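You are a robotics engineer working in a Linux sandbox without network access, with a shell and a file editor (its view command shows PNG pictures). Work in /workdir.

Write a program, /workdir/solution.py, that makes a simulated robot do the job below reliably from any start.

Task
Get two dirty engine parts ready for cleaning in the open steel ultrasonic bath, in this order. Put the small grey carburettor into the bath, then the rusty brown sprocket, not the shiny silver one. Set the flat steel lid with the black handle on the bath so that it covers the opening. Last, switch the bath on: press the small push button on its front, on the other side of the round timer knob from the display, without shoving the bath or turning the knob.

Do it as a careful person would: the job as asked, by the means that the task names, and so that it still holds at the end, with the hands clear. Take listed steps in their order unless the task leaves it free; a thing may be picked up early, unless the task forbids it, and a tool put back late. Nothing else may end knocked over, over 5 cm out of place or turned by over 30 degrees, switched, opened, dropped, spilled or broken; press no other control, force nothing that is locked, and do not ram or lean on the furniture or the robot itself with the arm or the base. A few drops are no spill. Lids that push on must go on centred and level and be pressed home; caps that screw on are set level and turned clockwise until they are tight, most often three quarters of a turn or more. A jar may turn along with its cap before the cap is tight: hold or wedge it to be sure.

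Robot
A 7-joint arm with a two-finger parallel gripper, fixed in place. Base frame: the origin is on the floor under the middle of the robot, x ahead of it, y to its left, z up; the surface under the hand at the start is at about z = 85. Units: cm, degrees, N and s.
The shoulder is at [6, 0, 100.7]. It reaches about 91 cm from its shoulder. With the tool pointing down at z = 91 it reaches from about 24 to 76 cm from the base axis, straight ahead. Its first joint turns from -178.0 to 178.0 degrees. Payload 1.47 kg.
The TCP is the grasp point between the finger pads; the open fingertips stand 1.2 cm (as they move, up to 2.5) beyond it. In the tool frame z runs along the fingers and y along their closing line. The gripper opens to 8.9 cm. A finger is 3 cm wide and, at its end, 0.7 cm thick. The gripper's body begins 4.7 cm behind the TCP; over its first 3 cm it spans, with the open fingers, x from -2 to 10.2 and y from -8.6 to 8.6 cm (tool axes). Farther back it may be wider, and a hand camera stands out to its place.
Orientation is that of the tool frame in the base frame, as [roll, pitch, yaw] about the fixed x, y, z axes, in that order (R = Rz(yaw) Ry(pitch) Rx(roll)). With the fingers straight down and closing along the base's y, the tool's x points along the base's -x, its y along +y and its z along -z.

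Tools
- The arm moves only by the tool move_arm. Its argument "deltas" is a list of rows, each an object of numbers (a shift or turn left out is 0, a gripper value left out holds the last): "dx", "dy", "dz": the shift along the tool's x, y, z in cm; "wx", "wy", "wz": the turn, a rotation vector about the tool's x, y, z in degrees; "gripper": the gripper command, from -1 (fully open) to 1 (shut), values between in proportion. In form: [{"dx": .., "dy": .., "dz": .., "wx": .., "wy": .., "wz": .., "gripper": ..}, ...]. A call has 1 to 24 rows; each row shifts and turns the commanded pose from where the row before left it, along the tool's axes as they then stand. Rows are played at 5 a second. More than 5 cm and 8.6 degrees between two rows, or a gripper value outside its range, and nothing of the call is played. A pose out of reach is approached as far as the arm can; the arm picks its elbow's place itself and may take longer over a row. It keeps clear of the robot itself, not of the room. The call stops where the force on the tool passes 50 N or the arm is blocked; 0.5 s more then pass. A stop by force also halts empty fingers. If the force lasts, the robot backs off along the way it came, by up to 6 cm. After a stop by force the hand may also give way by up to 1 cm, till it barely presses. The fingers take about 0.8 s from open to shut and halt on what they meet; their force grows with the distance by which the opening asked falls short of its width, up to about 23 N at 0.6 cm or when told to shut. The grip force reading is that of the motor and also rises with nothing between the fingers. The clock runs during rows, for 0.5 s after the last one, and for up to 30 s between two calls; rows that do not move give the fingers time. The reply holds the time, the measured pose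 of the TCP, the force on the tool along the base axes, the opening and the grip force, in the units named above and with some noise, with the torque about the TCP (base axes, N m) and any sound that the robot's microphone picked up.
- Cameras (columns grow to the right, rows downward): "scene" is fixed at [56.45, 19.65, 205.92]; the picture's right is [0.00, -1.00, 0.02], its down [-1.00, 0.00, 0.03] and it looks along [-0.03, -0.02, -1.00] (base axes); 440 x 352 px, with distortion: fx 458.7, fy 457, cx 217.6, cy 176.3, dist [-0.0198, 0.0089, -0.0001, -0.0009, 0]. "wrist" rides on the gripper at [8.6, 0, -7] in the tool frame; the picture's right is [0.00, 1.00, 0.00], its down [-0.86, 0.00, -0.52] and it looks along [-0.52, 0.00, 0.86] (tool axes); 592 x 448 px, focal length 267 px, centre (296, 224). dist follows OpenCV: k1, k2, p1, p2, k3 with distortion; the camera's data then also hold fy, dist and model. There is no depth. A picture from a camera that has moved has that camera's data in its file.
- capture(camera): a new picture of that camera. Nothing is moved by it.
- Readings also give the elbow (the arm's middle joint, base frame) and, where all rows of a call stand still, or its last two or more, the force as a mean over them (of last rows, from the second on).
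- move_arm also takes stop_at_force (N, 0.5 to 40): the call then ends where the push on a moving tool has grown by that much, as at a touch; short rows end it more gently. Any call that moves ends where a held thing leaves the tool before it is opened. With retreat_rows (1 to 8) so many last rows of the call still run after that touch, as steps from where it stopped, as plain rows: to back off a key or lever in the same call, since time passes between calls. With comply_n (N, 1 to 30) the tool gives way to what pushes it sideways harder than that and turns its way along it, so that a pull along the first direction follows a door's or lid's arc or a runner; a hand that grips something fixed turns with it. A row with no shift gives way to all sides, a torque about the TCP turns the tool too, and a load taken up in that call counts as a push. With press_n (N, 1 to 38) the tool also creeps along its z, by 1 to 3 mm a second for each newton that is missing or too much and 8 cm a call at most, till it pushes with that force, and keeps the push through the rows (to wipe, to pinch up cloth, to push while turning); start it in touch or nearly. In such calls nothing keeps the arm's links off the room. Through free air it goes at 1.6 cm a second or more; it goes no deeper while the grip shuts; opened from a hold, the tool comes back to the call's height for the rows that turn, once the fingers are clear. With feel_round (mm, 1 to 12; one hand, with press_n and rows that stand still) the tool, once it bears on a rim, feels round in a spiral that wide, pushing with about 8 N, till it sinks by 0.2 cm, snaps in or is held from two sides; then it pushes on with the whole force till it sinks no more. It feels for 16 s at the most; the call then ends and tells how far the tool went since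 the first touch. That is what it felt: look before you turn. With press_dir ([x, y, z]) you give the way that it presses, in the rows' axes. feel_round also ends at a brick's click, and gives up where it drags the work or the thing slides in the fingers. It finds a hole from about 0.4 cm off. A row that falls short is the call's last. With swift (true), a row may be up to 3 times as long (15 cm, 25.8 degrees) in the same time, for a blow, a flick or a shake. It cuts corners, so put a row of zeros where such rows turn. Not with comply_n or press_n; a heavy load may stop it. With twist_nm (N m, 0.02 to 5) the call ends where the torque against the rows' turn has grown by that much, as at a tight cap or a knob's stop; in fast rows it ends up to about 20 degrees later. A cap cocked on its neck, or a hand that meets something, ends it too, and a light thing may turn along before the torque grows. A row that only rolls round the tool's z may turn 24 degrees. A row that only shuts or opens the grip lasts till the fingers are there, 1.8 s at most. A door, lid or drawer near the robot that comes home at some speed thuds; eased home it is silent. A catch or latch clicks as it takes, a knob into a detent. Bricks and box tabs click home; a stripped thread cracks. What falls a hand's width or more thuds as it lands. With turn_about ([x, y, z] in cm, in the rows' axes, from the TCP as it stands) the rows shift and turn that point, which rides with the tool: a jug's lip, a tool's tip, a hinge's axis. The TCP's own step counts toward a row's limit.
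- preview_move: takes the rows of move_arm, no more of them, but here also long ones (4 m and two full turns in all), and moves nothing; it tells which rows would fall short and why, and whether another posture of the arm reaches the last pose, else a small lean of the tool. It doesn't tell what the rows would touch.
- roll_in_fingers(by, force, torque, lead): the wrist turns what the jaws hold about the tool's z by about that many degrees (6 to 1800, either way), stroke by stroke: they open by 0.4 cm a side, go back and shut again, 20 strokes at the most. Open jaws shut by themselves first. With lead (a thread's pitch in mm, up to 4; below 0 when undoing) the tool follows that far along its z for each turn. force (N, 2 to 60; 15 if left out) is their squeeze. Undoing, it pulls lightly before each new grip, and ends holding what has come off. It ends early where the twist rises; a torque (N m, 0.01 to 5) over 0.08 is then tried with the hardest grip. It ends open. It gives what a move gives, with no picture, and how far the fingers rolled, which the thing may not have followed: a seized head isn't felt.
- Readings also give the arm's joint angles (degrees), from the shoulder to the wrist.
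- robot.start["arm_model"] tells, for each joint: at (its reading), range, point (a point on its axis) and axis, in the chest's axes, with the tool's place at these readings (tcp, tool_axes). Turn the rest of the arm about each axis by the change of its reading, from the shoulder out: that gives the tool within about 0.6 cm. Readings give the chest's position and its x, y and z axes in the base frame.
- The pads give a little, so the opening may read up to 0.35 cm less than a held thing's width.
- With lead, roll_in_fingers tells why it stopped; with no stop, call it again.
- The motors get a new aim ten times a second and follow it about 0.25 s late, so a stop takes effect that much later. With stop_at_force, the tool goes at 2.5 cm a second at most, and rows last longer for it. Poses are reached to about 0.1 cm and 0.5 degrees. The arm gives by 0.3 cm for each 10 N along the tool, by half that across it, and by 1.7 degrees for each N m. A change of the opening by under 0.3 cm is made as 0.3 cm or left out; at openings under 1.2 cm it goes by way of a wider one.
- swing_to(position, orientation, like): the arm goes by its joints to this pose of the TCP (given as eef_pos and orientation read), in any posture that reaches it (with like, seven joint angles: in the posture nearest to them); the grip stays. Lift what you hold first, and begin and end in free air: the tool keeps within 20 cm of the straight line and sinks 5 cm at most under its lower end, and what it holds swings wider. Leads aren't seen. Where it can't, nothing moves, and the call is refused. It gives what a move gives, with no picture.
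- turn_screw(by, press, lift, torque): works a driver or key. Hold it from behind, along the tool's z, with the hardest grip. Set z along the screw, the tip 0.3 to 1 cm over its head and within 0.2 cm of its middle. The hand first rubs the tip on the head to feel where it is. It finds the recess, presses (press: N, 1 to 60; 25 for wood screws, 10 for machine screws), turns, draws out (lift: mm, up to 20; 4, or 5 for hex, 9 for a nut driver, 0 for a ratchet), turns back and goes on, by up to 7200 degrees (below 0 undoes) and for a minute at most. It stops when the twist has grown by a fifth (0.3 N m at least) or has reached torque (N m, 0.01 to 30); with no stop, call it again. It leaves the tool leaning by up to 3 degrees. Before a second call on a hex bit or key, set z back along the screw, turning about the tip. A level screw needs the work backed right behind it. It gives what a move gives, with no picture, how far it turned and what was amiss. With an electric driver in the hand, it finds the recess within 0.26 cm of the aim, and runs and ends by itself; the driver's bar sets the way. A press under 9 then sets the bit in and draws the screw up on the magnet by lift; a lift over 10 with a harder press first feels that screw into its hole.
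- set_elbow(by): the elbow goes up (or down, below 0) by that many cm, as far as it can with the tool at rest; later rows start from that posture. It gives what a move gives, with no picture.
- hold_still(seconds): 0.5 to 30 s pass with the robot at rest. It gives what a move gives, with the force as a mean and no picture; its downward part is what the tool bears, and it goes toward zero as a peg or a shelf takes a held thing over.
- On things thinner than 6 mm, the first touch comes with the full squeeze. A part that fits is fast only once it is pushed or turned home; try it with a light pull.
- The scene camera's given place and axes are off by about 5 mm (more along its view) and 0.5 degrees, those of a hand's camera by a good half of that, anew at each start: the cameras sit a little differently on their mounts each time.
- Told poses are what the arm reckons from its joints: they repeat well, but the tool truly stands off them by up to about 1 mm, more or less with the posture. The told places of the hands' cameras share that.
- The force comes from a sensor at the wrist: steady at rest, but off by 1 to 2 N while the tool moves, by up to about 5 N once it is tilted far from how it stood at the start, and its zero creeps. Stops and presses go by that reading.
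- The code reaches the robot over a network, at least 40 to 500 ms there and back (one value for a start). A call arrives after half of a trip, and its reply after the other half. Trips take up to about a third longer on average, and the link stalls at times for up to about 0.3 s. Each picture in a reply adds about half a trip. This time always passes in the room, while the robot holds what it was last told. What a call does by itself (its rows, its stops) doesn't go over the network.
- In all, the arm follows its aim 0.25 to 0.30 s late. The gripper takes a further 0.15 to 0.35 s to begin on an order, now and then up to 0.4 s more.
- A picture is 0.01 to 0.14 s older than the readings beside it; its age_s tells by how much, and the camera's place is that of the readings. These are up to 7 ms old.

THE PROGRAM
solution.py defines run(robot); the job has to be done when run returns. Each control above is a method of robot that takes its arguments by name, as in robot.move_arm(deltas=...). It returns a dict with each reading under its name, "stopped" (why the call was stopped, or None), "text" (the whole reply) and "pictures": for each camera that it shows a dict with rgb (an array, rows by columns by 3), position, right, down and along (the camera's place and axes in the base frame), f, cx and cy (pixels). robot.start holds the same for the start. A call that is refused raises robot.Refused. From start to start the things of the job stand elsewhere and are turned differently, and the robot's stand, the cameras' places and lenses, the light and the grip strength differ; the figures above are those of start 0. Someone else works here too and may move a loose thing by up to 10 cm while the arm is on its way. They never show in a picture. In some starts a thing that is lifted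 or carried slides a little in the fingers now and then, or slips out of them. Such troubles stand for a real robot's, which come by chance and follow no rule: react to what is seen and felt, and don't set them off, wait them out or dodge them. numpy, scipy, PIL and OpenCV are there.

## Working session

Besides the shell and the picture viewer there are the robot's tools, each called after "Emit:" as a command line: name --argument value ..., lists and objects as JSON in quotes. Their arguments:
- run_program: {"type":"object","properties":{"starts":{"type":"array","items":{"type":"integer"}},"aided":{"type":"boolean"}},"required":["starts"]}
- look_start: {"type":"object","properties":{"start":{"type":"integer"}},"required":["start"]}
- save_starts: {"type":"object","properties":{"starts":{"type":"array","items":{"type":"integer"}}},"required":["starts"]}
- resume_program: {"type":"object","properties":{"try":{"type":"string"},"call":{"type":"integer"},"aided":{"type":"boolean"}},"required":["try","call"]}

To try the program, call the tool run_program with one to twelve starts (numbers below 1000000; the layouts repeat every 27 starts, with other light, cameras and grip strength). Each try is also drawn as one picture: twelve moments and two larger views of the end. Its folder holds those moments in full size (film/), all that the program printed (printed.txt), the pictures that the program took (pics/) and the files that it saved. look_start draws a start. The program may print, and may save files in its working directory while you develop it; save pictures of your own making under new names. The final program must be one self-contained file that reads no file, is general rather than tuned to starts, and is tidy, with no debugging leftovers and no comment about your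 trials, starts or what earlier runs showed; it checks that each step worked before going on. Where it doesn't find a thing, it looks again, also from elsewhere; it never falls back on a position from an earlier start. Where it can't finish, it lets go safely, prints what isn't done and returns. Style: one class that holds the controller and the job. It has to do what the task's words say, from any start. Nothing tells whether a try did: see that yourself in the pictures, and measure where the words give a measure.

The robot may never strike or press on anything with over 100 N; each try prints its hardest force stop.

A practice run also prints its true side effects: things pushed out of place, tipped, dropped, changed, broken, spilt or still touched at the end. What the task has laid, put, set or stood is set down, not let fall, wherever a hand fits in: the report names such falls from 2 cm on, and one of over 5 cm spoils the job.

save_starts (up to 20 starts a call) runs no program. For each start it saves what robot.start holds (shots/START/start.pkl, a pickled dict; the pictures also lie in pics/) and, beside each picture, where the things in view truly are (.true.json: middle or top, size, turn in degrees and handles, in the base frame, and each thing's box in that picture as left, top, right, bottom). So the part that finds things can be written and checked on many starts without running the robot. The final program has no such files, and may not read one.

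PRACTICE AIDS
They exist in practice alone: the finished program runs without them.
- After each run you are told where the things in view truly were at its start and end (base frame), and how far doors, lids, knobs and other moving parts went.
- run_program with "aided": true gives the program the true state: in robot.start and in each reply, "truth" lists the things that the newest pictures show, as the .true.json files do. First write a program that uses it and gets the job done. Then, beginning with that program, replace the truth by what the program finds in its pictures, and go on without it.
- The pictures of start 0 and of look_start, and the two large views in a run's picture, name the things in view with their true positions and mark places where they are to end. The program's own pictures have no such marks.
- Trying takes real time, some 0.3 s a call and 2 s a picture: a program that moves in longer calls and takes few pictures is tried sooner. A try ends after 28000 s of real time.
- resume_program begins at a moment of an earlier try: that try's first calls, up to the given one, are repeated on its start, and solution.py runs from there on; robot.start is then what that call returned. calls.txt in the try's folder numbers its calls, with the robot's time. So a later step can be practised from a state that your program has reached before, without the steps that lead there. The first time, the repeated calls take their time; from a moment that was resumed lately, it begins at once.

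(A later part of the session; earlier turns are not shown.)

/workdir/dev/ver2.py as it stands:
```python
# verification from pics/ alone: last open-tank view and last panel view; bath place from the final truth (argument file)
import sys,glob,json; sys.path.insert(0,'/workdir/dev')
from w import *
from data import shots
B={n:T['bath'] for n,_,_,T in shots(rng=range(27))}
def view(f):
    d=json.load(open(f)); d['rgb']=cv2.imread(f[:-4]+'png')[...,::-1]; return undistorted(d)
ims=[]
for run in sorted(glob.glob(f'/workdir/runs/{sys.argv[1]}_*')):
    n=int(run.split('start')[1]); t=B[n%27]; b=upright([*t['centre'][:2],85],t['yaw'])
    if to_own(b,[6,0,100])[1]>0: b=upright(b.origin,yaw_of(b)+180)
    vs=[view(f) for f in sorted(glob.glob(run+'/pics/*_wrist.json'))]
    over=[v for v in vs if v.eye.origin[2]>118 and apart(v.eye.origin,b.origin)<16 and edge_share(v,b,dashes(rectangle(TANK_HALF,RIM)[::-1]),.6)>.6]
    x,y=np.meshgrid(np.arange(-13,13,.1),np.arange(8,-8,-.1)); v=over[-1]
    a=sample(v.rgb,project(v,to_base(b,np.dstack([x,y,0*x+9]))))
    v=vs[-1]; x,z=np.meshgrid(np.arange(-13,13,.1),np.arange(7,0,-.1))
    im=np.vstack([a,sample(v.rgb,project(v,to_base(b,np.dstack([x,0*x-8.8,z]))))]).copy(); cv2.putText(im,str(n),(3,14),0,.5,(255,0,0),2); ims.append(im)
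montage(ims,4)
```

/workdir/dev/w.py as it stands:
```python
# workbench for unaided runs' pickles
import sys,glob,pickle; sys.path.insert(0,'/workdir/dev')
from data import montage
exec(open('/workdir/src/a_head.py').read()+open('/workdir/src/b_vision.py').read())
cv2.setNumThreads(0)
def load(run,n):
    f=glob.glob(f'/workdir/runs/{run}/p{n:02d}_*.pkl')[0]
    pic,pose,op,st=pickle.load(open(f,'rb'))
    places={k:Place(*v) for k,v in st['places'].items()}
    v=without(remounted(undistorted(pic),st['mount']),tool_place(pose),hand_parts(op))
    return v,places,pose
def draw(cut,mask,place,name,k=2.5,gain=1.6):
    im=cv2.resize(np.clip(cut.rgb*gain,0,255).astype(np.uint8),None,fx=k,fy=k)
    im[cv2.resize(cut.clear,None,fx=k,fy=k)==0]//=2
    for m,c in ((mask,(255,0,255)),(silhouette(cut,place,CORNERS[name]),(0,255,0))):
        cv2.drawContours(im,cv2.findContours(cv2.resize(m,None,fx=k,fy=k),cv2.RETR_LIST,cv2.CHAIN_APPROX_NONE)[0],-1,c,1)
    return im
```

View /workdir/dev/m2.png

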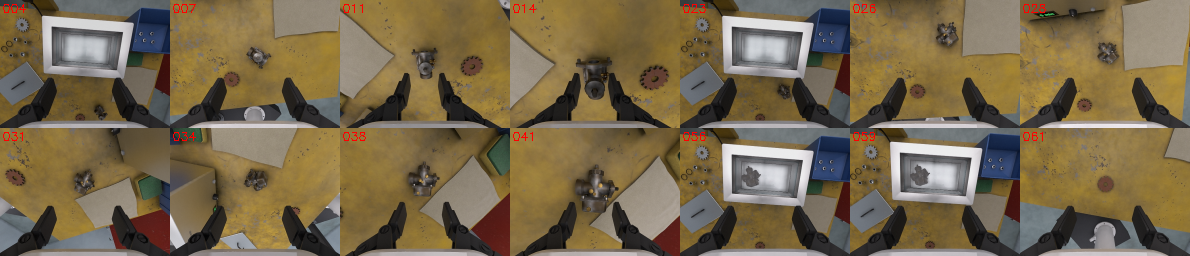

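Emit:
run_program --starts '[191,192,193,194,195,196,197,198,199,200,201,202]'

```text
start 191: the program ran to its end; ended at 302 s after 80 calls; force stops 0; side effects: none; picture: runs/043_start191/film.png
truly, at the start (base frame, cm): carburettor middle [35.4, -37.7, 89.3], turned 30.0 degrees; ultrasonic bath middle [62.4, -46.8, 94.0], turned -135.0 degrees; worn drive sprocket middle [32.2, -28.1, 85.3], turned -63.0 degrees; bath lid middle [67.7, 2.8, 86.6], turned -117.0 degrees; ultrasonic bath power button middle [49.3, -47.1, 87.6], slid to -0.0 (shut 0.0, open 0.2)
truly, at the end (base frame, cm): ultrasonic bath middle [62.4, -46.8, 94.0], turned -135.0 degrees; bath lid middle [62.3, -46.9, 104.6], turned -134.0 degrees; ultrasonic bath timer knob middle [53.2, -42.4, 88.2], turned to 0.0 degrees (shut 0.0, open 270.0); microfibre cloth middle [27.5, -54.3, 85.3], its own corners [[27.7, -37.9, 85.3], [11.5, -53.4, 85.3], [27.0, -69.8, 85.5], [43.2, -54.4, 85.4]], 100% lying open
truly, parts that move: ultrasonic bath power button slides from 0 (shut) to 2 (open) mm: -0 at the start, -0 to -0 on the way, -0 at the end; ultrasonic bath timer knob turns from 0 (shut) to 270 (open) degrees: 0 at the start, 0 to 0 on the way, 0 at the end

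start 192: the program ran to its end; ended at 264 s after 88 calls; force stops 0; side effects: none; picture: runs/043_start192/film.png
truly, at the start (base frame, cm): carburettor middle [37.8, -20.4, 89.3], turned 112.0 degrees; ultrasonic bath middle [62.4, -46.8, 94.0], turned -135.0 degrees; worn drive sprocket middle [38.6, -41.4, 85.3], turned 119.0 degrees; bath lid middle [61.4, -4.2, 86.6], turned 71.0 degrees; ultrasonic bath power button middle [49.3, -47.1, 87.6], slid to -0.0 (shut 0.0, open 0.2)
truly, at the end (base frame, cm): ultrasonic bath middle [62.4, -46.8, 94.0], turned -135.0 degrees; bath lid middle [62.6, -46.6, 104.6], turned -135.0 degrees; ultrasonic bath timer knob middle [53.2, -42.4, 88.2], turned to 0.0 degrees (shut 0.0, open 270.0); microfibre cloth middle [27.5, -54.3, 85.3], its own corners [[27.7, -37.9, 85.3], [11.5, -53.4, 85.3], [27.0, -69.8, 85.5], [43.2, -54.4, 85.4]], 100% lying open
truly, parts that move: ultrasonic bath power button slides from 0 (shut) to 2 (open) mm: -0 at the start, -0 to -0 on the way, -0 at the end; ultrasonic bath timer knob turns from 0 (shut) to 270 (open) degrees: 0 at the start, 0 to 0 on the way, 0 at the end
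Setback: the lamp has not come on.

start 193: the program ran to its end; ended at 284 s after 93 calls; force stops 0; side effects: none; picture: runs/043_start193/film.png
truly, at the start (base frame, cm): carburettor middle [57.5, -3.2, 89.3], turned 32.0 degrees; ultrasonic bath middle [76.4, 3.9, 94.0], turned -85.0 degrees; worn drive sprocket middle [43.1, -2.3, 85.3], turned -1.0 degrees; bath lid middle [47.0, 41.0, 86.6], turned -118.0 degrees
truly, at the end (base frame, cm): ultrasonic bath middle [76.4, 3.9, 94.0], turned -85.0 degrees; bath lid middle [76.6, 3.9, 104.6], turned 95.0 degrees; ultrasonic bath timer knob middle [67.1, -0.3, 88.2], turned to 0.0 degrees (shut 0.0, open 270.0); microfibre cloth middle [57.8, -24.0, 85.3], its own corners [[46.4, -12.2, 85.3], [45.9, -34.6, 85.3], [68.5, -35.3, 85.5], [69.0, -12.9, 85.4]], 100% lying open; sponge middle [73.9, -19.0, 86.6]
truly, parts that move: ultrasonic bath timer knob turns from 0 (shut) to 270 (open) degrees: 0 at the start, 0 to 0 on the way, 0 at the end; ultrasonic bath power button slides from 0 (shut) to 2 (open) mm: -0 at the start, -0 to -0 on the way, -0 at the end
Setback: the carburettor is no longer where it was.

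start 194: the program ran to its end; ended at 241 s after 79 calls; force stops 0; side effects: none; picture: runs/043_start194/film.png
truly, at the start (base frame, cm): carburettor middle [38.8, -23.4, 89.3], turned -129.0 degrees; ultrasonic bath middle [69.2, -42.5, 94.0], turned -135.0 degrees; worn drive sprocket middle [52.5, -34.9, 85.3], turned -159.0 degrees; bath lid middle [68.0, -6.7, 86.6], turned -106.0 degrees
truly, at the end (base frame, cm): ultrasonic bath middle [69.2, -42.5, 94.0], turned -135.0 degrees; bath lid middle [69.3, -42.6, 104.6], turned -135.0 degrees; ultrasonic bath timer knob middle [60.1, -38.0, 88.2], turned to 0.0 degrees (shut 0.0, open 270.0); microfibre cloth middle [31.0, -50.8, 85.3], its own corners [[31.2, -34.4, 85.3], [15.1, -49.8, 85.3], [30.6, -66.3, 85.5], [46.8, -50.9, 85.4]], 100% lying open
truly, parts that move: ultrasonic bath timer knob turns from 0 (shut) to 270 (open) degrees: 0 at the start, 0 to 0 on the way, 0 at the end; ultrasonic bath power button slides from 0 (shut) to 2 (open) mm: -0 at the start, -0 to -0 on the way, -0 at the end
Setback: the arm fell short of its aim.
The sprocket is in the bath, but it fell in and was not set down.

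start 195: the program ran to its end; ended at 283 s after 84 calls; force stops 0; side effects: none; picture: runs/043_start195/film.png
truly, at the start (base frame, cm): carburettor middle [34.5, 38.7, 89.3], turned -42.0 degrees; ultrasonic bath middle [43.2, 65.9, 94.0], turned -45.0 degrees; worn drive sprocket middle [17.5, 44.7, 85.3], turned 75.0 degrees; bath lid middle [4.8, 61.9, 86.6], turned -112.0 degrees; ultrasonic bath power button middle [43.6, 52.9, 87.6], slid to -0.0 (shut 0.0, open 0.2); microfibre cloth middle [50.8, 31.0, 85.3], its own corners [[34.4, 31.2, 85.3], [49.8, 15.1, 85.3], [66.3, 30.6, 85.5], [50.8, 46.8, 85.4]], 100% lying open
truly, at the end (base frame, cm): ultrasonic bath middle [43.2, 65.9, 94.0], turned -45.0 degrees; bath lid middle [43.2, 65.8, 104.6], turned 135.0 degrees; ultrasonic bath timer knob middle [38.8, 56.7, 88.2], turned to 0.0 degrees (shut 0.0, open 270.0); microfibre cloth middle [50.8, 31.0, 85.3], its own corners [[34.4, 31.2, 85.3], [49.8, 15.1, 85.3], [66.3, 30.6, 85.5], [50.8, 46.8, 85.4]], 100% lying open
truly, parts that move: ultrasonic bath power button slides from 0 (shut) to 2 (open) mm: -0 at the start, -0 to -0 on the way, -0 at the end; ultrasonic bath timer knob turns from 0 (shut) to 270 (open) degrees: 0 at the start, 0 to 0 on the way, 0 at the end

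start 196: the program ran to its end; ended at 243 s after 89 calls; force stops 0; side effects: none; picture: runs/043_start196/film.png
truly, at the start (base frame, cm): carburettor middle [53.6, -1.9, 89.3], turned 14.0 degrees; ultrasonic bath middle [77.2, 6.0, 94.0], turned -90.0 degrees; worn drive sprocket middle [47.1, 9.5, 85.3], turned -63.0 degrees; bath lid middle [51.2, 34.6, 86.6], turned -60.0 degrees
truly, at the end (base frame, cm): ultrasonic bath middle [77.2, 6.0, 94.0], turned -90.0 degrees; bath lid middle [77.2, 5.7, 104.6], turned 90.0 degrees; ultrasonic bath timer knob middle [67.6, 2.6, 88.2], turned to 0.0 degrees (shut 0.0, open 270.0); microfibre cloth middle [57.8, -24.0, 85.3], its own corners [[46.4, -12.2, 85.3], [45.9, -34.6, 85.3], [68.5, -35.3, 85.5], [69.0, -12.9, 85.4]], 100% lying open
truly, parts that move: ultrasonic bath timer knob turns from 0 (shut) to 270 (open) degrees: 0 at the start, 0 to 0 on the way, 0 at the end; ultrasonic bath power button slides from 0 (shut) to 2 (open) mm: -0 at the start, -0 to -0 on the way, -0 at the end
Setback: the sprocket is no longer where it was.

start 197: the program ran to its end; ended at 312 s after 91 calls; force stops 0; side effects: none; picture: runs/043_start197/film.png
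truly, at the start (base frame, cm): carburettor middle [38.4, 7.7, 89.3], turned -113.0 degrees; ultrasonic bath middle [75.1, 9.6, 94.0], turned -84.0 degrees; worn drive sprocket middle [52.9, 4.1, 85.3], turned 170.0 degrees; bath lid middle [46.7, 30.4, 86.6], turned 110.0 degrees; ultrasonic bath power button middle [67.1, -0.7, 87.6], slid to -0.0 (shut 0.0, open 0.2); microfibre cloth middle [57.8, -19.0, 85.3], its own corners [[46.4, -7.2, 85.3], [45.9, -29.6, 85.3], [68.5, -30.3, 85.5], [69.0, -7.9, 85.4]], 100% lying open; ultrasonic bath timer knob middle [65.8, 5.3, 88.2], turned to 0.0 degrees (shut 0.0, open 270.0)
truly, at the end (base frame, cm): ultrasonic bath middle [75.1, 9.6, 94.0], turned -84.0 degrees; bath lid middle [75.1, 9.6, 104.6], turned -84.0 degrees; ultrasonic bath timer knob middle [65.8, 5.3, 88.2], turned to 0.0 degrees (shut 0.0, open 270.0); microfibre cloth middle [57.8, -19.0, 85.3], its own corners [[46.4, -7.2, 85.3], [45.9, -29.6, 85.3], [68.5, -30.3, 85.5], [69.0, -7.9, 85.4]], 100% lying open; sponge middle [73.9, -14.0, 86.6]
truly, parts that move: ultrasonic bath power button slides from 0 (shut) to 2 (open) mm: -0 at the start, -0 to -0 on the way, -0 at the end; ultrasonic bath timer knob turns from 0 (shut) to 270 (open) degrees: 0 at the start, 0 to 0 on the way, 0 at the end
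Setback: the lamp has not come on.

start 198: the program ran to its end; ended at 270 s after 80 calls; force stops 0; side effects: none; picture: runs/043_start198/film.png
truly, at the start (base frame, cm): carburettor middle [39.9, 20.2, 89.3], turned -125.0 degrees; ultrasonic bath middle [77.2, 11.0, 94.0], turned -90.0 degrees; worn drive sprocket middle [52.2, 4.0, 85.3], turned 128.0 degrees; bath lid middle [45.3, 48.2, 86.6], turned 40.0 degrees
truly, at the end (base frame, cm): ultrasonic bath middle [77.2, 11.0, 94.0], turned -90.0 degrees; bath lid middle [77.4, 11.1, 104.6], turned -90.0 degrees; ultrasonic bath timer knob middle [67.6, 7.6, 88.2], turned to 0.0 degrees (shut 0.0, open 270.0); microfibre cloth middle [57.8, -19.0, 85.3], its own corners [[46.4, -7.2, 85.3], [45.9, -29.6, 85.3], [68.5, -30.3, 85.5], [69.0, -7.9, 85.4]], 100% lying open
truly, parts that move: ultrasonic bath timer knob turns from 0 (shut) to 270 (open) degrees: 0 at the start, 0 to 0 on the way, 0 at the end; ultrasonic bath power button slides from 0 (shut) to 2 (open) mm: -0 at the start, -0 to -0 on the way, -0 at the end

start 199: the program ran to its end; ended at 221 s after 75 calls; force stops 0; side effects: none; picture: runs/043_start199/film.png
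truly, at the start (base frame, cm): carburettor middle [45.8, 16.8, 89.3], turned 32.0 degrees; ultrasonic bath middle [74.8, 11.6, 94.0], turned -87.0 degrees; worn drive sprocket middle [49.2, 2.2, 85.3], turned -10.0 degrees; bath lid middle [55.6, 43.5, 86.6], turned -102.0 degrees
truly, at the end (base frame, cm): ultrasonic bath middle [74.8, 11.6, 94.0], turned -87.0 degrees; bath lid middle [74.8, 11.7, 104.6], turned -87.0 degrees; ultrasonic bath timer knob middle [65.3, 7.8, 88.2], turned to 0.0 degrees (shut 0.0, open 270.0); microfibre cloth middle [57.8, -19.0, 85.3], its own corners [[46.4, -7.2, 85.3], [45.9, -29.6, 85.3], [68.5, -30.3, 85.5], [69.0, -7.9, 85.4]], 100% lying open
truly, parts that move: ultrasonic bath timer knob turns from 0 (shut) to 270 (open) degrees: 0 at the start, 0 to 0 on the way, 0 at the end; ultrasonic bath power button slides from 0 (shut) to 2 (open) mm: -0 at the start, -0 to -0 on the way, -0 at the end

start 200: the program ran to its end; ended at 360 s after 96 calls; force stops 0; side effects: old sprocket was dropped, not set down; worn drive sprocket was let fall 5 cm into its place; picture: runs/043_start200/film.png
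truly, at the start (base frame, cm): carburettor middle [62.8, 4.6, 89.3], turned 108.0 degrees; ultrasonic bath middle [82.2, 11.0, 94.0], turned -90.0 degrees; worn drive sprocket middle [47.7, 19.6, 85.3], turned 93.0 degrees; bath lid middle [60.9, 48.5, 86.6], turned 102.0 degrees
truly, at the end (base frame, cm): ultrasonic bath middle [82.2, 11.0, 94.0], turned -90.0 degrees; bath lid middle [82.2, 10.9, 104.6], turned 88.0 degrees; ultrasonic bath timer knob middle [72.6, 7.6, 88.2], turned to 0.0 degrees (shut 0.0, open 270.0); microfibre cloth middle [62.8, -19.0, 85.3], its own corners [[51.4, -7.2, 85.3], [50.9, -29.6, 85.3], [73.5, -30.3, 85.5], [74.0, -7.9, 85.4]], 100% lying open
truly, parts that move: ultrasonic bath timer knob turns from 0 (shut) to 270 (open) degrees: 0 at the start, 0 to 0 on the way, 0 at the end; ultrasonic bath power button slides from 0 (shut) to 2 (open) mm: -0 at the start, -0 to -0 on the way, -0 at the end
Setback: the carburettor is no longer where it was.
Setback: the sprocket slipped out of the fingers.
The sprocket is in the bath, but it fell in and was not set down.

start 201: the program ran to its end; ended at 238 s after 77 calls; force stops 0; side effects: none; picture: runs/043_start201/film.png
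truly, at the start (base frame, cm): carburettor middle [45.3, -11.4, 89.3], turned 145.0 degrees; ultrasonic bath middle [62.4, -46.8, 94.0], turned -135.0 degrees; worn drive sprocket middle [34.4, -18.7, 85.3], turned -50.0 degrees; bath lid middle [72.7, -0.7, 86.6], turned 61.0 degrees
truly, at the end (base frame, cm): ultrasonic bath middle [62.4, -46.8, 94.0], turned -135.0 degrees; bath lid middle [62.3, -46.8, 104.6], turned 44.0 degrees; ultrasonic bath timer knob middle [53.2, -42.4, 88.2], turned to 0.0 degrees (shut 0.0, open 270.0); microfibre cloth middle [27.5, -54.3, 85.3], its own corners [[27.7, -37.9, 85.3], [11.5, -53.4, 85.3], [27.0, -69.8, 85.5], [43.2, -54.4, 85.4]], 100% lying open
truly, parts that move: ultrasonic bath timer knob turns from 0 (shut) to 270 (open) degrees: 0 at the start, 0 to 0 on the way, 0 at the end; ultrasonic bath power button slides from 0 (shut) to 2 (open) mm: -0 at the start, -0 to -0 on the way, -0 at the end

start 202: the program ran to its end; ended at 308 s after 98 calls; force stops 0; side effects: none; picture: runs/043_start202/film.png
truly, at the start (base frame, cm): carburettor middle [36.1, 14.5, 89.3], turned -166.0 degrees; ultrasonic bath middle [77.2, 11.0, 94.0], turned -90.0 degrees; worn drive sprocket middle [45.9, 9.8, 85.3], turned 44.0 degrees; bath lid middle [45.5, 45.9, 86.6], turned 126.0 degrees
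truly, at the end (base frame, cm): ultrasonic bath middle [77.2, 11.0, 94.0], turned -90.0 degrees; bath lid middle [77.2, 11.0, 104.6], turned 90.0 degrees; ultrasonic bath timer knob middle [67.6, 7.6, 88.2], turned to 0.0 degrees (shut 0.0, open 270.0); microfibre cloth middle [57.8, -19.0, 85.3], its own corners [[46.4, -7.2, 85.3], [45.9, -29.6, 85.3], [68.5, -30.3, 85.5], [69.0, -7.9, 85.4]], 100% lying open
truly, parts that move: ultrasonic bath timer knob turns from 0 (shut) to 270 (open) degrees: 0 at the start, 0 to 0 on the way, 0 at the end; ultrasonic bath power button slides from 0 (shut) to 2 (open) mm: -0 at the start, -0 to -0 on the way, -0 at the end
Setback: the carburettor is no longer where it was.
Setback: the lamp has not come on.
```

```bash
cd /workdir; for n in 194 200; do echo == $n; sed -n '30,72p' runs/043_start$n/calls.txt | awk '{printf "%s:%s:%s ", $1,$2,substr($4,1,3)}'; echo; done; python dev/ver2.py 043; sed -n '/grasp sprocket/,/IN TANK/p' runs/040_start167/log.txt | grep -E '^(berth|play)' | tail -9 | sed 's/array//g' | cut -c1-250 | head -7
```

```text
== 194
30:99.2:mov 31:104.7:mov 32:104.8:cap 33:108.2:mov 34:108.2:cap 35:111.2:mov 36:113.0:mov 37:114.2:mov 38:116.5:mov 39:127.1:mov 40:131.6:mov 41:137.0:mov 42:141.1:mov 43:141.9:mov 44:145.5:mov 45:147.9:mov 46:149.6:mov 47:153.1:mov 48:155.0:mov 49:156.4:mov 50:156.4:cap 51:163.1:mov 52:163.1:cap 53:169.8:mov 54:174.2:mov 55:174.2:cap 56:177.5:mov 57:177.6:cap 58:179.1:mov 59:181.3:mov 60:186.2:mov 61:189.4:mov 62:191.5:mov 63:192.7:mov 64:194.9:mov 65:200.0:mov 66:201.6:mov 67:201.7:cap 68:215.1:mov 69:218.3:mov 70:218.3:cap 71:220.2:mov 72:220.3:cap 
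== 200
30:178.1:mov 31:178.3:cap 32:180.0:mov 33:182.4:mov 34:188.4:mov 35:192.4:mov 36:195.8:mov 37:199.1:mov 38:203.7:mov 39:207.3:mov 40:208.7:mov 41:211.7:mov 42:213.6:mov 43:215.2:swi 44:216.9:mov 45:217.1:cap 46:219.8:mov 47:220.0:cap 48:226.1:mov 49:226.3:cap 50:228.4:mov 51:230.5:mov 52:230.7:cap 53:234.4:mov 54:234.6:cap 55:238.0:mov 56:239.9:mov 57:241.5:mov 58:243.8:mov 59:254.4:mov 60:258.9:mov 61:264.1:mov 62:266.8:mov 63:268.9:mov 64:270.7:mov 65:270.9:cap 66:277.8:mov 67:278.0:cap 68:282.8:mov 69:287.0:mov 70:287.2:cap 71:290.6:mov 72:290.8:cap 
play [ 52.71 -33.96  87.1   95.5    0.     0.  ] -> [ 52.68 -33.91  87.08  95.5   -0.1    0.1 ] [-0.5, 0.1, 0.6] 7.8 [ -23.   27.  -15.   99.    8.   56. -137.]   234.6
play [ 52.74 -33.9   93.64  95.    -0.1    0.  ] -> [ 52.64 -33.93  93.6   95.    -0.     0.1 ] [-0.5, 0.1, -0.6] 5.97 [ -23.   23.  -15.   93.    6.   65. -135.]   238.4
berth [ 70.19 -45.84  94.95 -45.49  21.     7.  ] [1.81 3.07 9.95] (([-1.5 ,  0.15,  6.5 ]), ([4.54, 5.85, 8.8 ])) [0.15 0.15 0.4  0.97 1.5  2.21 2.16 2.39 3.7  3.58 4.42] [0.4  0.17 0.47 1.41 1.36 1.56 2.28 1.75 1.84 1.62 2.24]
play [ 56.29 -36.18 109.74  28.32  14.24   2.19] -> [ 56.26 -36.25 109.66  28.4   14.5    2.1 ] [-0.5, 0.2, -0.3] 5.97 [-30.  31. -20.  57.  25.  92. -74.]   247.0
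play [ 67.69 -43.84 109.45 -45.49  30.     4.5 ] -> [ 67.77 -43.76 109.44 -45.4   29.9    4.5 ] [-0.1, 0.0, -0.1] 5.91 [-19.  41. -31.  54.  24.  60.  -0.]   251.7
play [ 69.69 -44.84  98.95 -45.49  24.     4.5 ] -> [ 69.65 -44.79  99.02 -45.4   24.     4.4 ] [-0.5, 0.1, 0.1] 5.91 [-23.  52. -28.  48.  26.  60.   0.]   257.0
play [ 70.65 -46.3   97.82 -45.49  23.5    7.  ] -> [ 69.76 -45.39  97.91 -45.3   23.7    6.8 ] [-0.4, 0.1, 1.1] 4.68 [-25.  53. -26.  47.  28.  59.  -2.] stopped in row 12: the held thing left the tool; the command  259.8Traceback (most recent call last):
  File "/workdir/dev/ver2.py", line 14, in <module>
    x,y=np.meshgrid(np.arange(-13,13,.1),np.arange(8,-8,-.1)); v=over[-1]
                                                                 ~~~~^^^^
IndexError: list index out of range
```

View /workdir/dev/m.png

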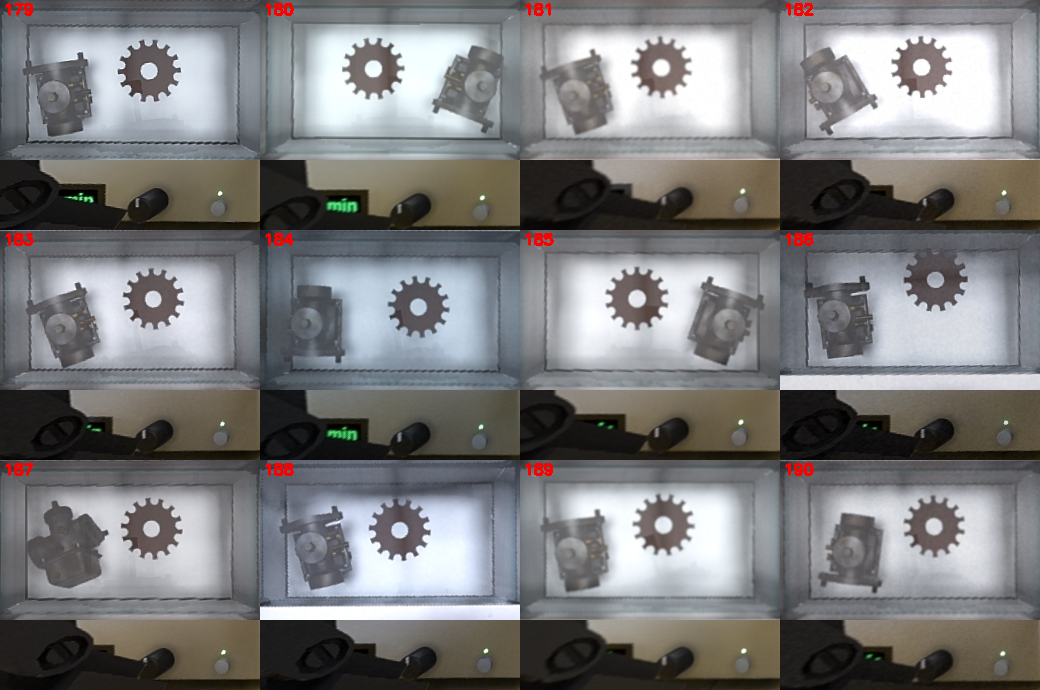

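```bash
cd /workdir && wc -l src/*.py solution.py && cat dev/ver2.py
```

```text
   308 src/a_head.py
   359 src/b_vision.py
   289 src/c_ctrl.py
   201 src/d_eyes.py
   308 src/e_job.py
  1432 solution.py
  2897 total
# verification from pics/ alone: last open-tank view and last panel view; bath place from the final truth (argument file)
import sys,glob,json; sys.path.insert(0,'/workdir/dev')
from w import *
from data import shots
B={n:T['bath'] for n,_,_,T in shots(rng=range(27))}
def view(f):
    d=json.load(open(f)); d['rgb']=cv2.imread(f[:-4]+'png')[...,::-1]; return undistorted(d)
ims=[]
for run in sorted(glob.glob(f'/workdir/runs/{sys.argv[1]}_*')):
    n=int(run.split('start')[1]); t=B[n%27]; b=upright([*t['centre'][:2],85],t['yaw'])
    if to_own(b,[6,0,100])[1]>0: b=upright(b.origin,yaw_of(b)+180)
    vs=[view(f) for f in sorted(glob.glob(run+'/pics/*_wrist.json'))]
    over=[v for v in vs if v.eye.origin[2]>118 and apart(v.eye.origin,b.origin)<16 and edge_share(v,b,dashes(rectangle(TANK_HALF,RIM)[::-1]),.6)>.6]
    x,y=np.meshgrid(np.arange(-13,13,.1),np.arange(8,-8,-.1)); v=over[-1]
    a=sample(v.rgb,project(v,to_base(b,np.dstack([x,y,0*x+9]))))
    v=vs[-1]; x,z=np.meshgrid(np.arange(-13,13,.1),np.arange(7,0,-.1))
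    im=np.vstack([a,sample(v.rgb,project(v,to_base(b,np.dstack([x,0*x-8.8,z]))))]).copy(); cv2.putText(im,str(n),(3,14),0,.5,(255,0,0),2); ims.append(im)
montage(ims,4)
```

```bash
cd /workdir && cat src/e_job.py
```

```text
    # --------------------------------------------------------------- grasps

    def far_end(self):
        """The sign of the bath's own x at the end that is farther from the robot."""
        return 1.0 if to_own(self.places['bath'], self.shoulder)[0] < 0 else -1.0

    def least_tilt(self, poses, tilts):
        """Of poses with ever more tilt, the tilt of the first that the arm reaches."""
        reached = self.slack(poses) > 0.3
        if not reached.any():
            raise Setback('the bath is out of reach')
        return tilts[np.argmax(reached)]

    def carburettor_grasps(self, place):
        """Pinches near its centre of mass, high and narrow, with about the pitch that the tank asks for."""
        bath, end, tilts = self.places['bath'], self.far_end(), np.arange(12.0, 48)
        inside = to_base(bath, [6 * end, -1.2, TANK_FLOOR + 6])
        least = self.least_tilt(pose_at(inside, yaw_of(bath) + 90, tilts, -6 * end, (0, 0, 2.4)), tilts)
        bulk = to_base(place, BULK)
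        body, fittings = (to_base(place, points) - bulk for points in (np.vstack(PARTS['carburettor']), FITTINGS))
        sunk = self.in_tank(bulk)
        turns = [-24, -12, 0, 12, 24] if sunk else range(0, 360, 15)
        leans = [0, -8, 8] if sunk else [0, -12, 12, -24, 24]
        for turn, extra, lean in itertools.product(turns, [0, 6, 14, 22, -6, -12], leans):
            angles = yaw_of(bath) + 90 + turn, least + extra, lean
            frame = axes([0, 0, 0, *angles])
            tips, holds, width, spread = pinches(body @ frame, fittings @ frame)
            tips, lever = tips @ frame.T, apart(holds @ frame.T, [0, 0])
            height = tips[:, 2] - body[:, 2].min()
            awkward = (max(0.1 * extra, -0.3 * extra) + 0.15 * abs(lean) * (not sunk)
                       + 1.5 * abs(frame[:, 1] @ place.frame[:, 0]) * (tilt_of(place.frame) < 10))
            merit = (np.minimum(height, 4.5) - 0.6 * np.maximum(height - 4.5, 0) - 0.8 * width - awkward
                     - (1 + lever) / (0.2 + spread) - 0.5 * lever)
            merit[(height < 2.0) | (width > 5.2)] = -np.inf
            for index in np.argsort(-merit)[:12:4]:
                if np.isfinite(merit[index]):
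                    pose = pose_at(bulk + tips[index], *angles, (0, 0, fingertip(width[index])))
                    yield Grasp(3 * merit[index], pose, width[index], width[index] + 1.9)

    def sprocket_grasps(self, place):
        """Across its teeth, as upright as the room allows, with the fingers' near corners just over its level."""
        width, bearing = 2 * SPROCKET_RADIUS, self.bearing(place.origin)
        for turn, pitch in itertools.product(range(-156, 157, 12), range(-18, 43, 6)):
            side = -1 if pitch < 0 else 1
            corner = place.origin - 0.7 * side * along(bearing + turn) + [0, 0, 0.5]
            pose = pose_at(corner, bearing + turn, pitch, 0, (-1.55 * side, 0, fingertip(width)))
            yield Grasp(-0.8 * max(pitch, -2 * pitch) - abs(turn) / 60, pose, width, width + 1.7)

    def lid_grasps(self, place):
        """By the handle's middle, leaning about it as far as the arm must to reach over the bath."""
        bath, tilts = self.places['bath'], np.arange(10.0, 45)
        pinch = (0, 0, fingertip(HANDLE_WIDTH) - 1.0)
        over = to_base(bath, [0, 0, RIM + HANDLE + 2.5])
        least = self.least_tilt(pose_at(over, yaw_of(bath), 0, tilts, pinch), tilts)
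        for side, sign, extra in itertools.product([0, 180], [1, -1], [0, 4, 8]):
            frame = place.frame @ axes([0, 0, 0, side, 0, sign * (least + extra)])
            pose = pose_at(to_base(place, [0, 0, HANDLE]), *angles_of(frame), pinch)
            yield Grasp(-0.2 * extra, pose, HANDLE_WIDTH, 3.0)

    def best_grasp(self, name):
        """The best grasp of a thing that the arm reaches with room round the hand, if there is one."""
        place = self.places[name]
        offers = {'carburettor': self.carburettor_grasps, 'sprocket': self.sprocket_grasps, 'lid': self.lid_grasps}
        sunk = self.in_tank(place.origin)
        best, best_score = None, -np.inf
        for grasp in sorted(offers[name](place), key=lambda grasp: -grasp.merit):
            if grasp.merit + 9 < best_score:
                break
            back = [0, 0, 0.5] if sunk else -4 * axes(grasp.pose)[:, 2]
            poses = np.array([grasp.pose, shifted(grasp.pose, back)])
            slack, gap = self.slack(poses).min(), self.clearance(poses, grasp.opening, skip=name).min()
            score = (grasp.merit + min(slack, 3) + 3 * min(gap, 2)
                     - 6 * sum(alike(grasp.pose, miss, 2.0) for miss in self.misses))
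            if slack > 0 and gap > (0.03 if sunk else 0.35) and score > best_score:
                best, best_score = grasp, score
        self.log('grasp', name, best, best_score)  # DEV
        return best

    def take(self, name):
        """Take a thing that has just been measured, and lift it into free air."""
        grasp = self.best_grasp(name)
        if grasp is None:
            raise Setback(f'there is no way to grasp the {name}')
        sunk = self.in_tank(self.places[name].origin)
        way = self.way_out(grasp.pose, grasp.opening, skip=name, straight=2.0 if sunk else 4.0)
        self.set_opening(grasp.opening)
        self.travel(way[-1])
        self.exit = way
        self.confirm(name)
        pace = dict(force=6, step=0.25) if sunk else dict(force=4, step=0.45)      # the water buoys the hand up
        if self.feel(*way[-2::-1], **pace) and not alike(self.pose, grasp.pose, 0.3):
            self.misses.append(grasp.pose)
            raise Setback(f'the fingers met something on their way to the {name}')
        self.confirm(name)
        if name == 'sprocket':
            if not self.feel(raised(grasp.pose, -2.0), force=2.5, step=0.12):
                raise Setback('the fingers did not find what the sprocket lies on')
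            self.go(raised(self.pose, fingertip(grasp.width) - fingertip(grasp.opening)))
        try:
            self.grip(name, grasp.width)
        except Setback:
            self.misses.append(grasp.pose)
            self.set_opening(grasp.opening)
            raise
        self.exit = self.way_out(self.pose, straight=2.0)
        self.leave()

    def put_back(self):
        """Set the held thing down where it was taken."""
        way = self.way_out(self.held.pose, straight=2.0)
        self.travel(way[-1])
        self.exit = way
        self.feel(*way[-2::-1], raised(way[0], -1.0), force=3, step=0.25)
        self.release()

    # -------------------------------------------------------------- the job

    def berth(self):
        """The pose in the tank that brings the held part nearest to the floor, level and with room round it.

        The carburettor goes to the far end, which leaves the rest of the floor to the sprocket.
        """
        bath, held = self.places['bath'], self.held
        liking = self.far_end() * (1.5 if held.name == 'carburettor' else -0.1)
        room, lifts = np.subtract(TANK_HALF, 0.15), np.arange(0.5, 4.6, 0.2)
        options = []
        for turn, pitch, lean in lattice([0, -12, 12], np.arange(12, 34, 1.5), [0, -7, 7, -14, 14]):
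            angles = yaw_of(bath) + 90 + turn, pitch, lean
            frame = axes([0, 0, 0, *angles])
            load = held.outline @ frame.T @ bath.frame
            low, high = -room - load.min(0)[:2], room - load.max(0)[:2]
            x, y, lift = lattice(np.linspace(low[0], high[0], 21), np.linspace(low[1], high[1], 5), lifts).T
            poses = pose_at(to_base(bath, np.column_stack([x, y, TANK_FLOOR + lift - load[:, 2].min()])), *angles)
            tilt = tilt_of(frame @ axes(held.pose).T)
            cost = 6 * lift + 0.2 * tilt + 0.03 * abs(turn) + 0.3 * y * (held.name == 'carburettor') - liking * x
            options.append(np.column_stack([cost, poses])[self.slack(poses) > 0.15])
        options = np.vstack(options)
        options = options[np.argsort(options[:, 0])]
        best, best_cost = None, np.inf
        for batch in np.array_split(options, 1 + len(options) // 300):
            if not len(batch) or batch[0, 0] > best_cost:
                break
            gap = self.clearance(batch[:, 1:], held.width + 1.0)
            cost = np.where(gap > 0.03, batch[:, 0] + 8 * np.maximum(0.45 - gap, 0), np.inf)
            if cost.min() < best_cost:
                best, best_cost = batch[np.argmin(cost), 1:], cost.min()
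        if best is None:
            raise Setback(f'there is no room in the tank for the {held.name}')
        return best

    def load_extent(self, pose):
        """The held part's lowest and highest own coordinates in the bath's frame, at a pose."""
        load = to_own(self.places['bath'], to_base(tool_place(pose), self.held.outline))
        return load.min(0), load.max(0)

    def set_in_tank(self):
        """Lower the held part until it meets the tank's floor, and let go."""
        berth = self.berth()
        back = self.places['bath'].frame[:, 1]
        way = self.way_out(berth, straight=1.0)
        self.log('berth', berth, to_own(self.places['bath'], berth[:3]), self.load_extent(berth), self.clearance(way), self.slack(way))  # DEV
        self.carry(way[-1])
        self.exit = way
        halt = min(3, len(way) - 1)
        if self.feel(*way[:halt - 1:-1], force=4, step=0.5):
            raise Setback(f'the {self.held.name} or the hand met the bath')
        if TANK_HALF[1] - self.load_extent(berth)[1][1] < 0.3:      # so near the back wall, go by touch
            edge = max(self.held.outline, key=lambda point: back @ axes(berth) @ point)
            beside = pose_at(to_base(tool_place(berth), edge) + [0, 0, 3], *berth[3:] + [0, 2.5, 0], edge)
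            touched = self.feel(shifted(beside, -0.5 * back), shifted(beside, 0.7 * back), force=2, step=0.12)
            error = max((self.pose - beside)[:3] @ back - 0.15, -0.35) * touched
            self.log('wall', touched, error)  # DEV
            berth, way = shifted(berth, error * back), [shifted(berth, error * back)]
            self.go(shifted(beside, error * back), step=0.3)
        floor = raised(berth, TANK_FLOOR - self.load_extent(berth)[0][2])
        self.feel(*way[halt - 1::-1], raised(floor, -0.8), force=3, step=0.15)
        self.log('down', self.pose - floor)  # DEV
        low, high = self.load_extent(self.pose)
        settling = np.clip((high - low)[2] / 2 - (3.0 if self.held.name == 'carburettor' else 0.3), 0, None)
        askew = tilt_of(axes(self.held.pose) @ self.held.place.frame) > 20      # then it may have swung down
        if self.pose[2] - berth[2] > 1.8 + 1.4 * askew or low[2] - TANK_FLOOR + settling > 4.7:
            raise Setback(f'the {self.held.name} did not get down into the tank')
        self.release()

    def load(self, name):
        """Put a part into the bath. A carburettor that has fallen in is moved to the far end, if it can be."""
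        if not self.find_in_tank(name):
            self.find(name)
        elif name == 'sprocket' or self.retakes == 3 or not self.best_grasp(name):
            print(f'The {name} is in the bath, but it fell in and was not set down.')
            return
        else:
            self.retakes += 1
        self.take(name)
        self.set_in_tank()
        if not self.find_in_tank(name):
            raise Setback(f'the {name} is not in the tank')

    def cover(self):
        """Set the lid on the bath and check that it overlaps the opening all round."""
        self.check_bath()
        self.find('lid')
        self.take('lid')
        bath, held = self.places['bath'], self.held
        frames = [spin(yaw_of(bath) + side) @ held.place.frame.T for side in (0, 180)]
        seat = max((pose_at(to_base(bath, [0, 0, RIM]), *angles_of(frame), held.place.origin) for frame in frames),
                   key=self.slack)
        self.carry(raised(seat, 2.5))
        self.exit = np.array([seat, raised(seat, 2.5)])
        touched = self.feel(raised(seat, -1.5), force=3.5, step=0.15)
        self.log('seat', touched, self.pose - seat)  # DEV
        if not touched:
            raise Setback('the lid did not meet the rim')
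        self.release()
        self.check_bath()
        seen = [place for _, place in self.spot('lid', self.look()) if place.origin[2] > BENCH + RIM - 1]
        lid = self.measure_lid(seen[0]) if seen else None
        if lid is None:
            raise Setback('the lid does not show on the bath')
        self.places['lid'] = lid
        self.log('LID ON', to_own(bath, lid.origin), wrap(yaw_of(lid) - yaw_of(bath), 180))  # DEV
        if np.any(np.abs(to_own(lid, to_base(bath, rectangle(TANK_HALF, RIM)))[:, :2]) > np.subtract(LID_HALF, 1.0)):
            raise Setback('the lid does not cover the opening well')

    def switch_on(self):
        """Press the button with the shut fingers, unless the lamp over it is lit, and check that it is."""
        bath = self.places['bath']
        inward = bath.frame[:, 1]

        def pressing(button, short):
            pose = pose_at(to_base(bath, button), yaw_of(bath), 0, 48, (0, -0.7, fingertip(0)))
            return shifted(pose, -short * inward + [0, 0, max(0, 0.65 * (short - 1))])

        for x in (9.5, 5.0, 0.0, -6.0):
            button = find_button(self.look_from(pressing([x, -RIM_HALF[1], BUTTON_HEIGHT], 7.5)), bath)
            if button is not None:
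                break
        else:
            raise Setback('the button is not to be seen')
        self.log('button', button)  # DEV
        way = np.array([pressing(button, short) for short in (1, 7)])
        self.travel(way[1])
        if lamp_is_lit(self.look(), bath, button):
            return
        self.set_opening(0)
        self.exit = way
        if self.feel(way[0], force=4, step=0.45):
            raise Setback('the fingers met something before the button')
        depths = np.r_[np.linspace(0, 1.9, 23), 1.3, 0.7]
        self.play(np.array([shifted(self.pose, depth * inward) for depth in depths]), stop_at_force=6, retreat_rows=2)
        self.leave()
        if not lamp_is_lit(self.look(), bath, button):
            raise Setback('the lamp has not come on')

    def survey(self):
        """Note roughly where the things are, and bring the arm into its working posture."""
        view = self.overview(self.robot.start['pictures']['scene'])
        for name in ('bath', 'lid', 'carburettor', 'sprocket'):
            for _, place in self.spot(name, view)[:1]:
                self.places[name] = place
        for limit in (60, 30, 0):
            bearing = np.clip(self.bearing(self.pose), -limit, limit)
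            if self.swing(pose_at(self.shoulder + 36 * along(bearing) + [0, 0, 26], bearing)):
                break

    def recover(self):
        """Get back into free air with empty fingers."""
        self.leave()
        if self.held:
            self.put_back()

    def attempt(self, step, *arguments, tries=7):
        """Try a step until it has worked, telling of each setback; give the last one if it never does."""
        trouble = None
        for _ in range(tries):
            try:
                self.recover()
                step(*arguments)
                return None
            except (Setback, self.robot.Refused) as setback:
                trouble = setback
                self.log('SETBACK', setback)  # DEV
                print(f'Setback: {setback}.')
        return trouble

    def withdraw(self):
        """Take the open hand clear of everything."""
        bearing = np.clip(self.bearing(self.pose), -60, 60)
        self.travel(pose_at(self.shoulder + 40 * along(bearing) + [0, 0, 18], bearing))
        self.set_opening(FULL_OPENING)

    def run(self):
        steps = [('put the carburettor into the bath', self.load, 'carburettor'),
                 ('put the sprocket into the bath', self.load, 'sprocket'),
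                 ('set the lid on the bath', self.cover),
                 ('switch the bath on', self.switch_on)]
        self.survey()
        for index, (_, step, *arguments) in enumerate(steps):
            trouble = self.attempt(self.find, 'bath', tries=2) if step != self.switch_on else None
            trouble = trouble or self.attempt(step, *arguments)
            if trouble:
                print(f'Not done, as {trouble}:', '; '.join(task for task, *_ in steps[index:]))
                break
        self.attempt(self.withdraw, tries=3)


def run(robot):
    BathJob(robot).run()
```

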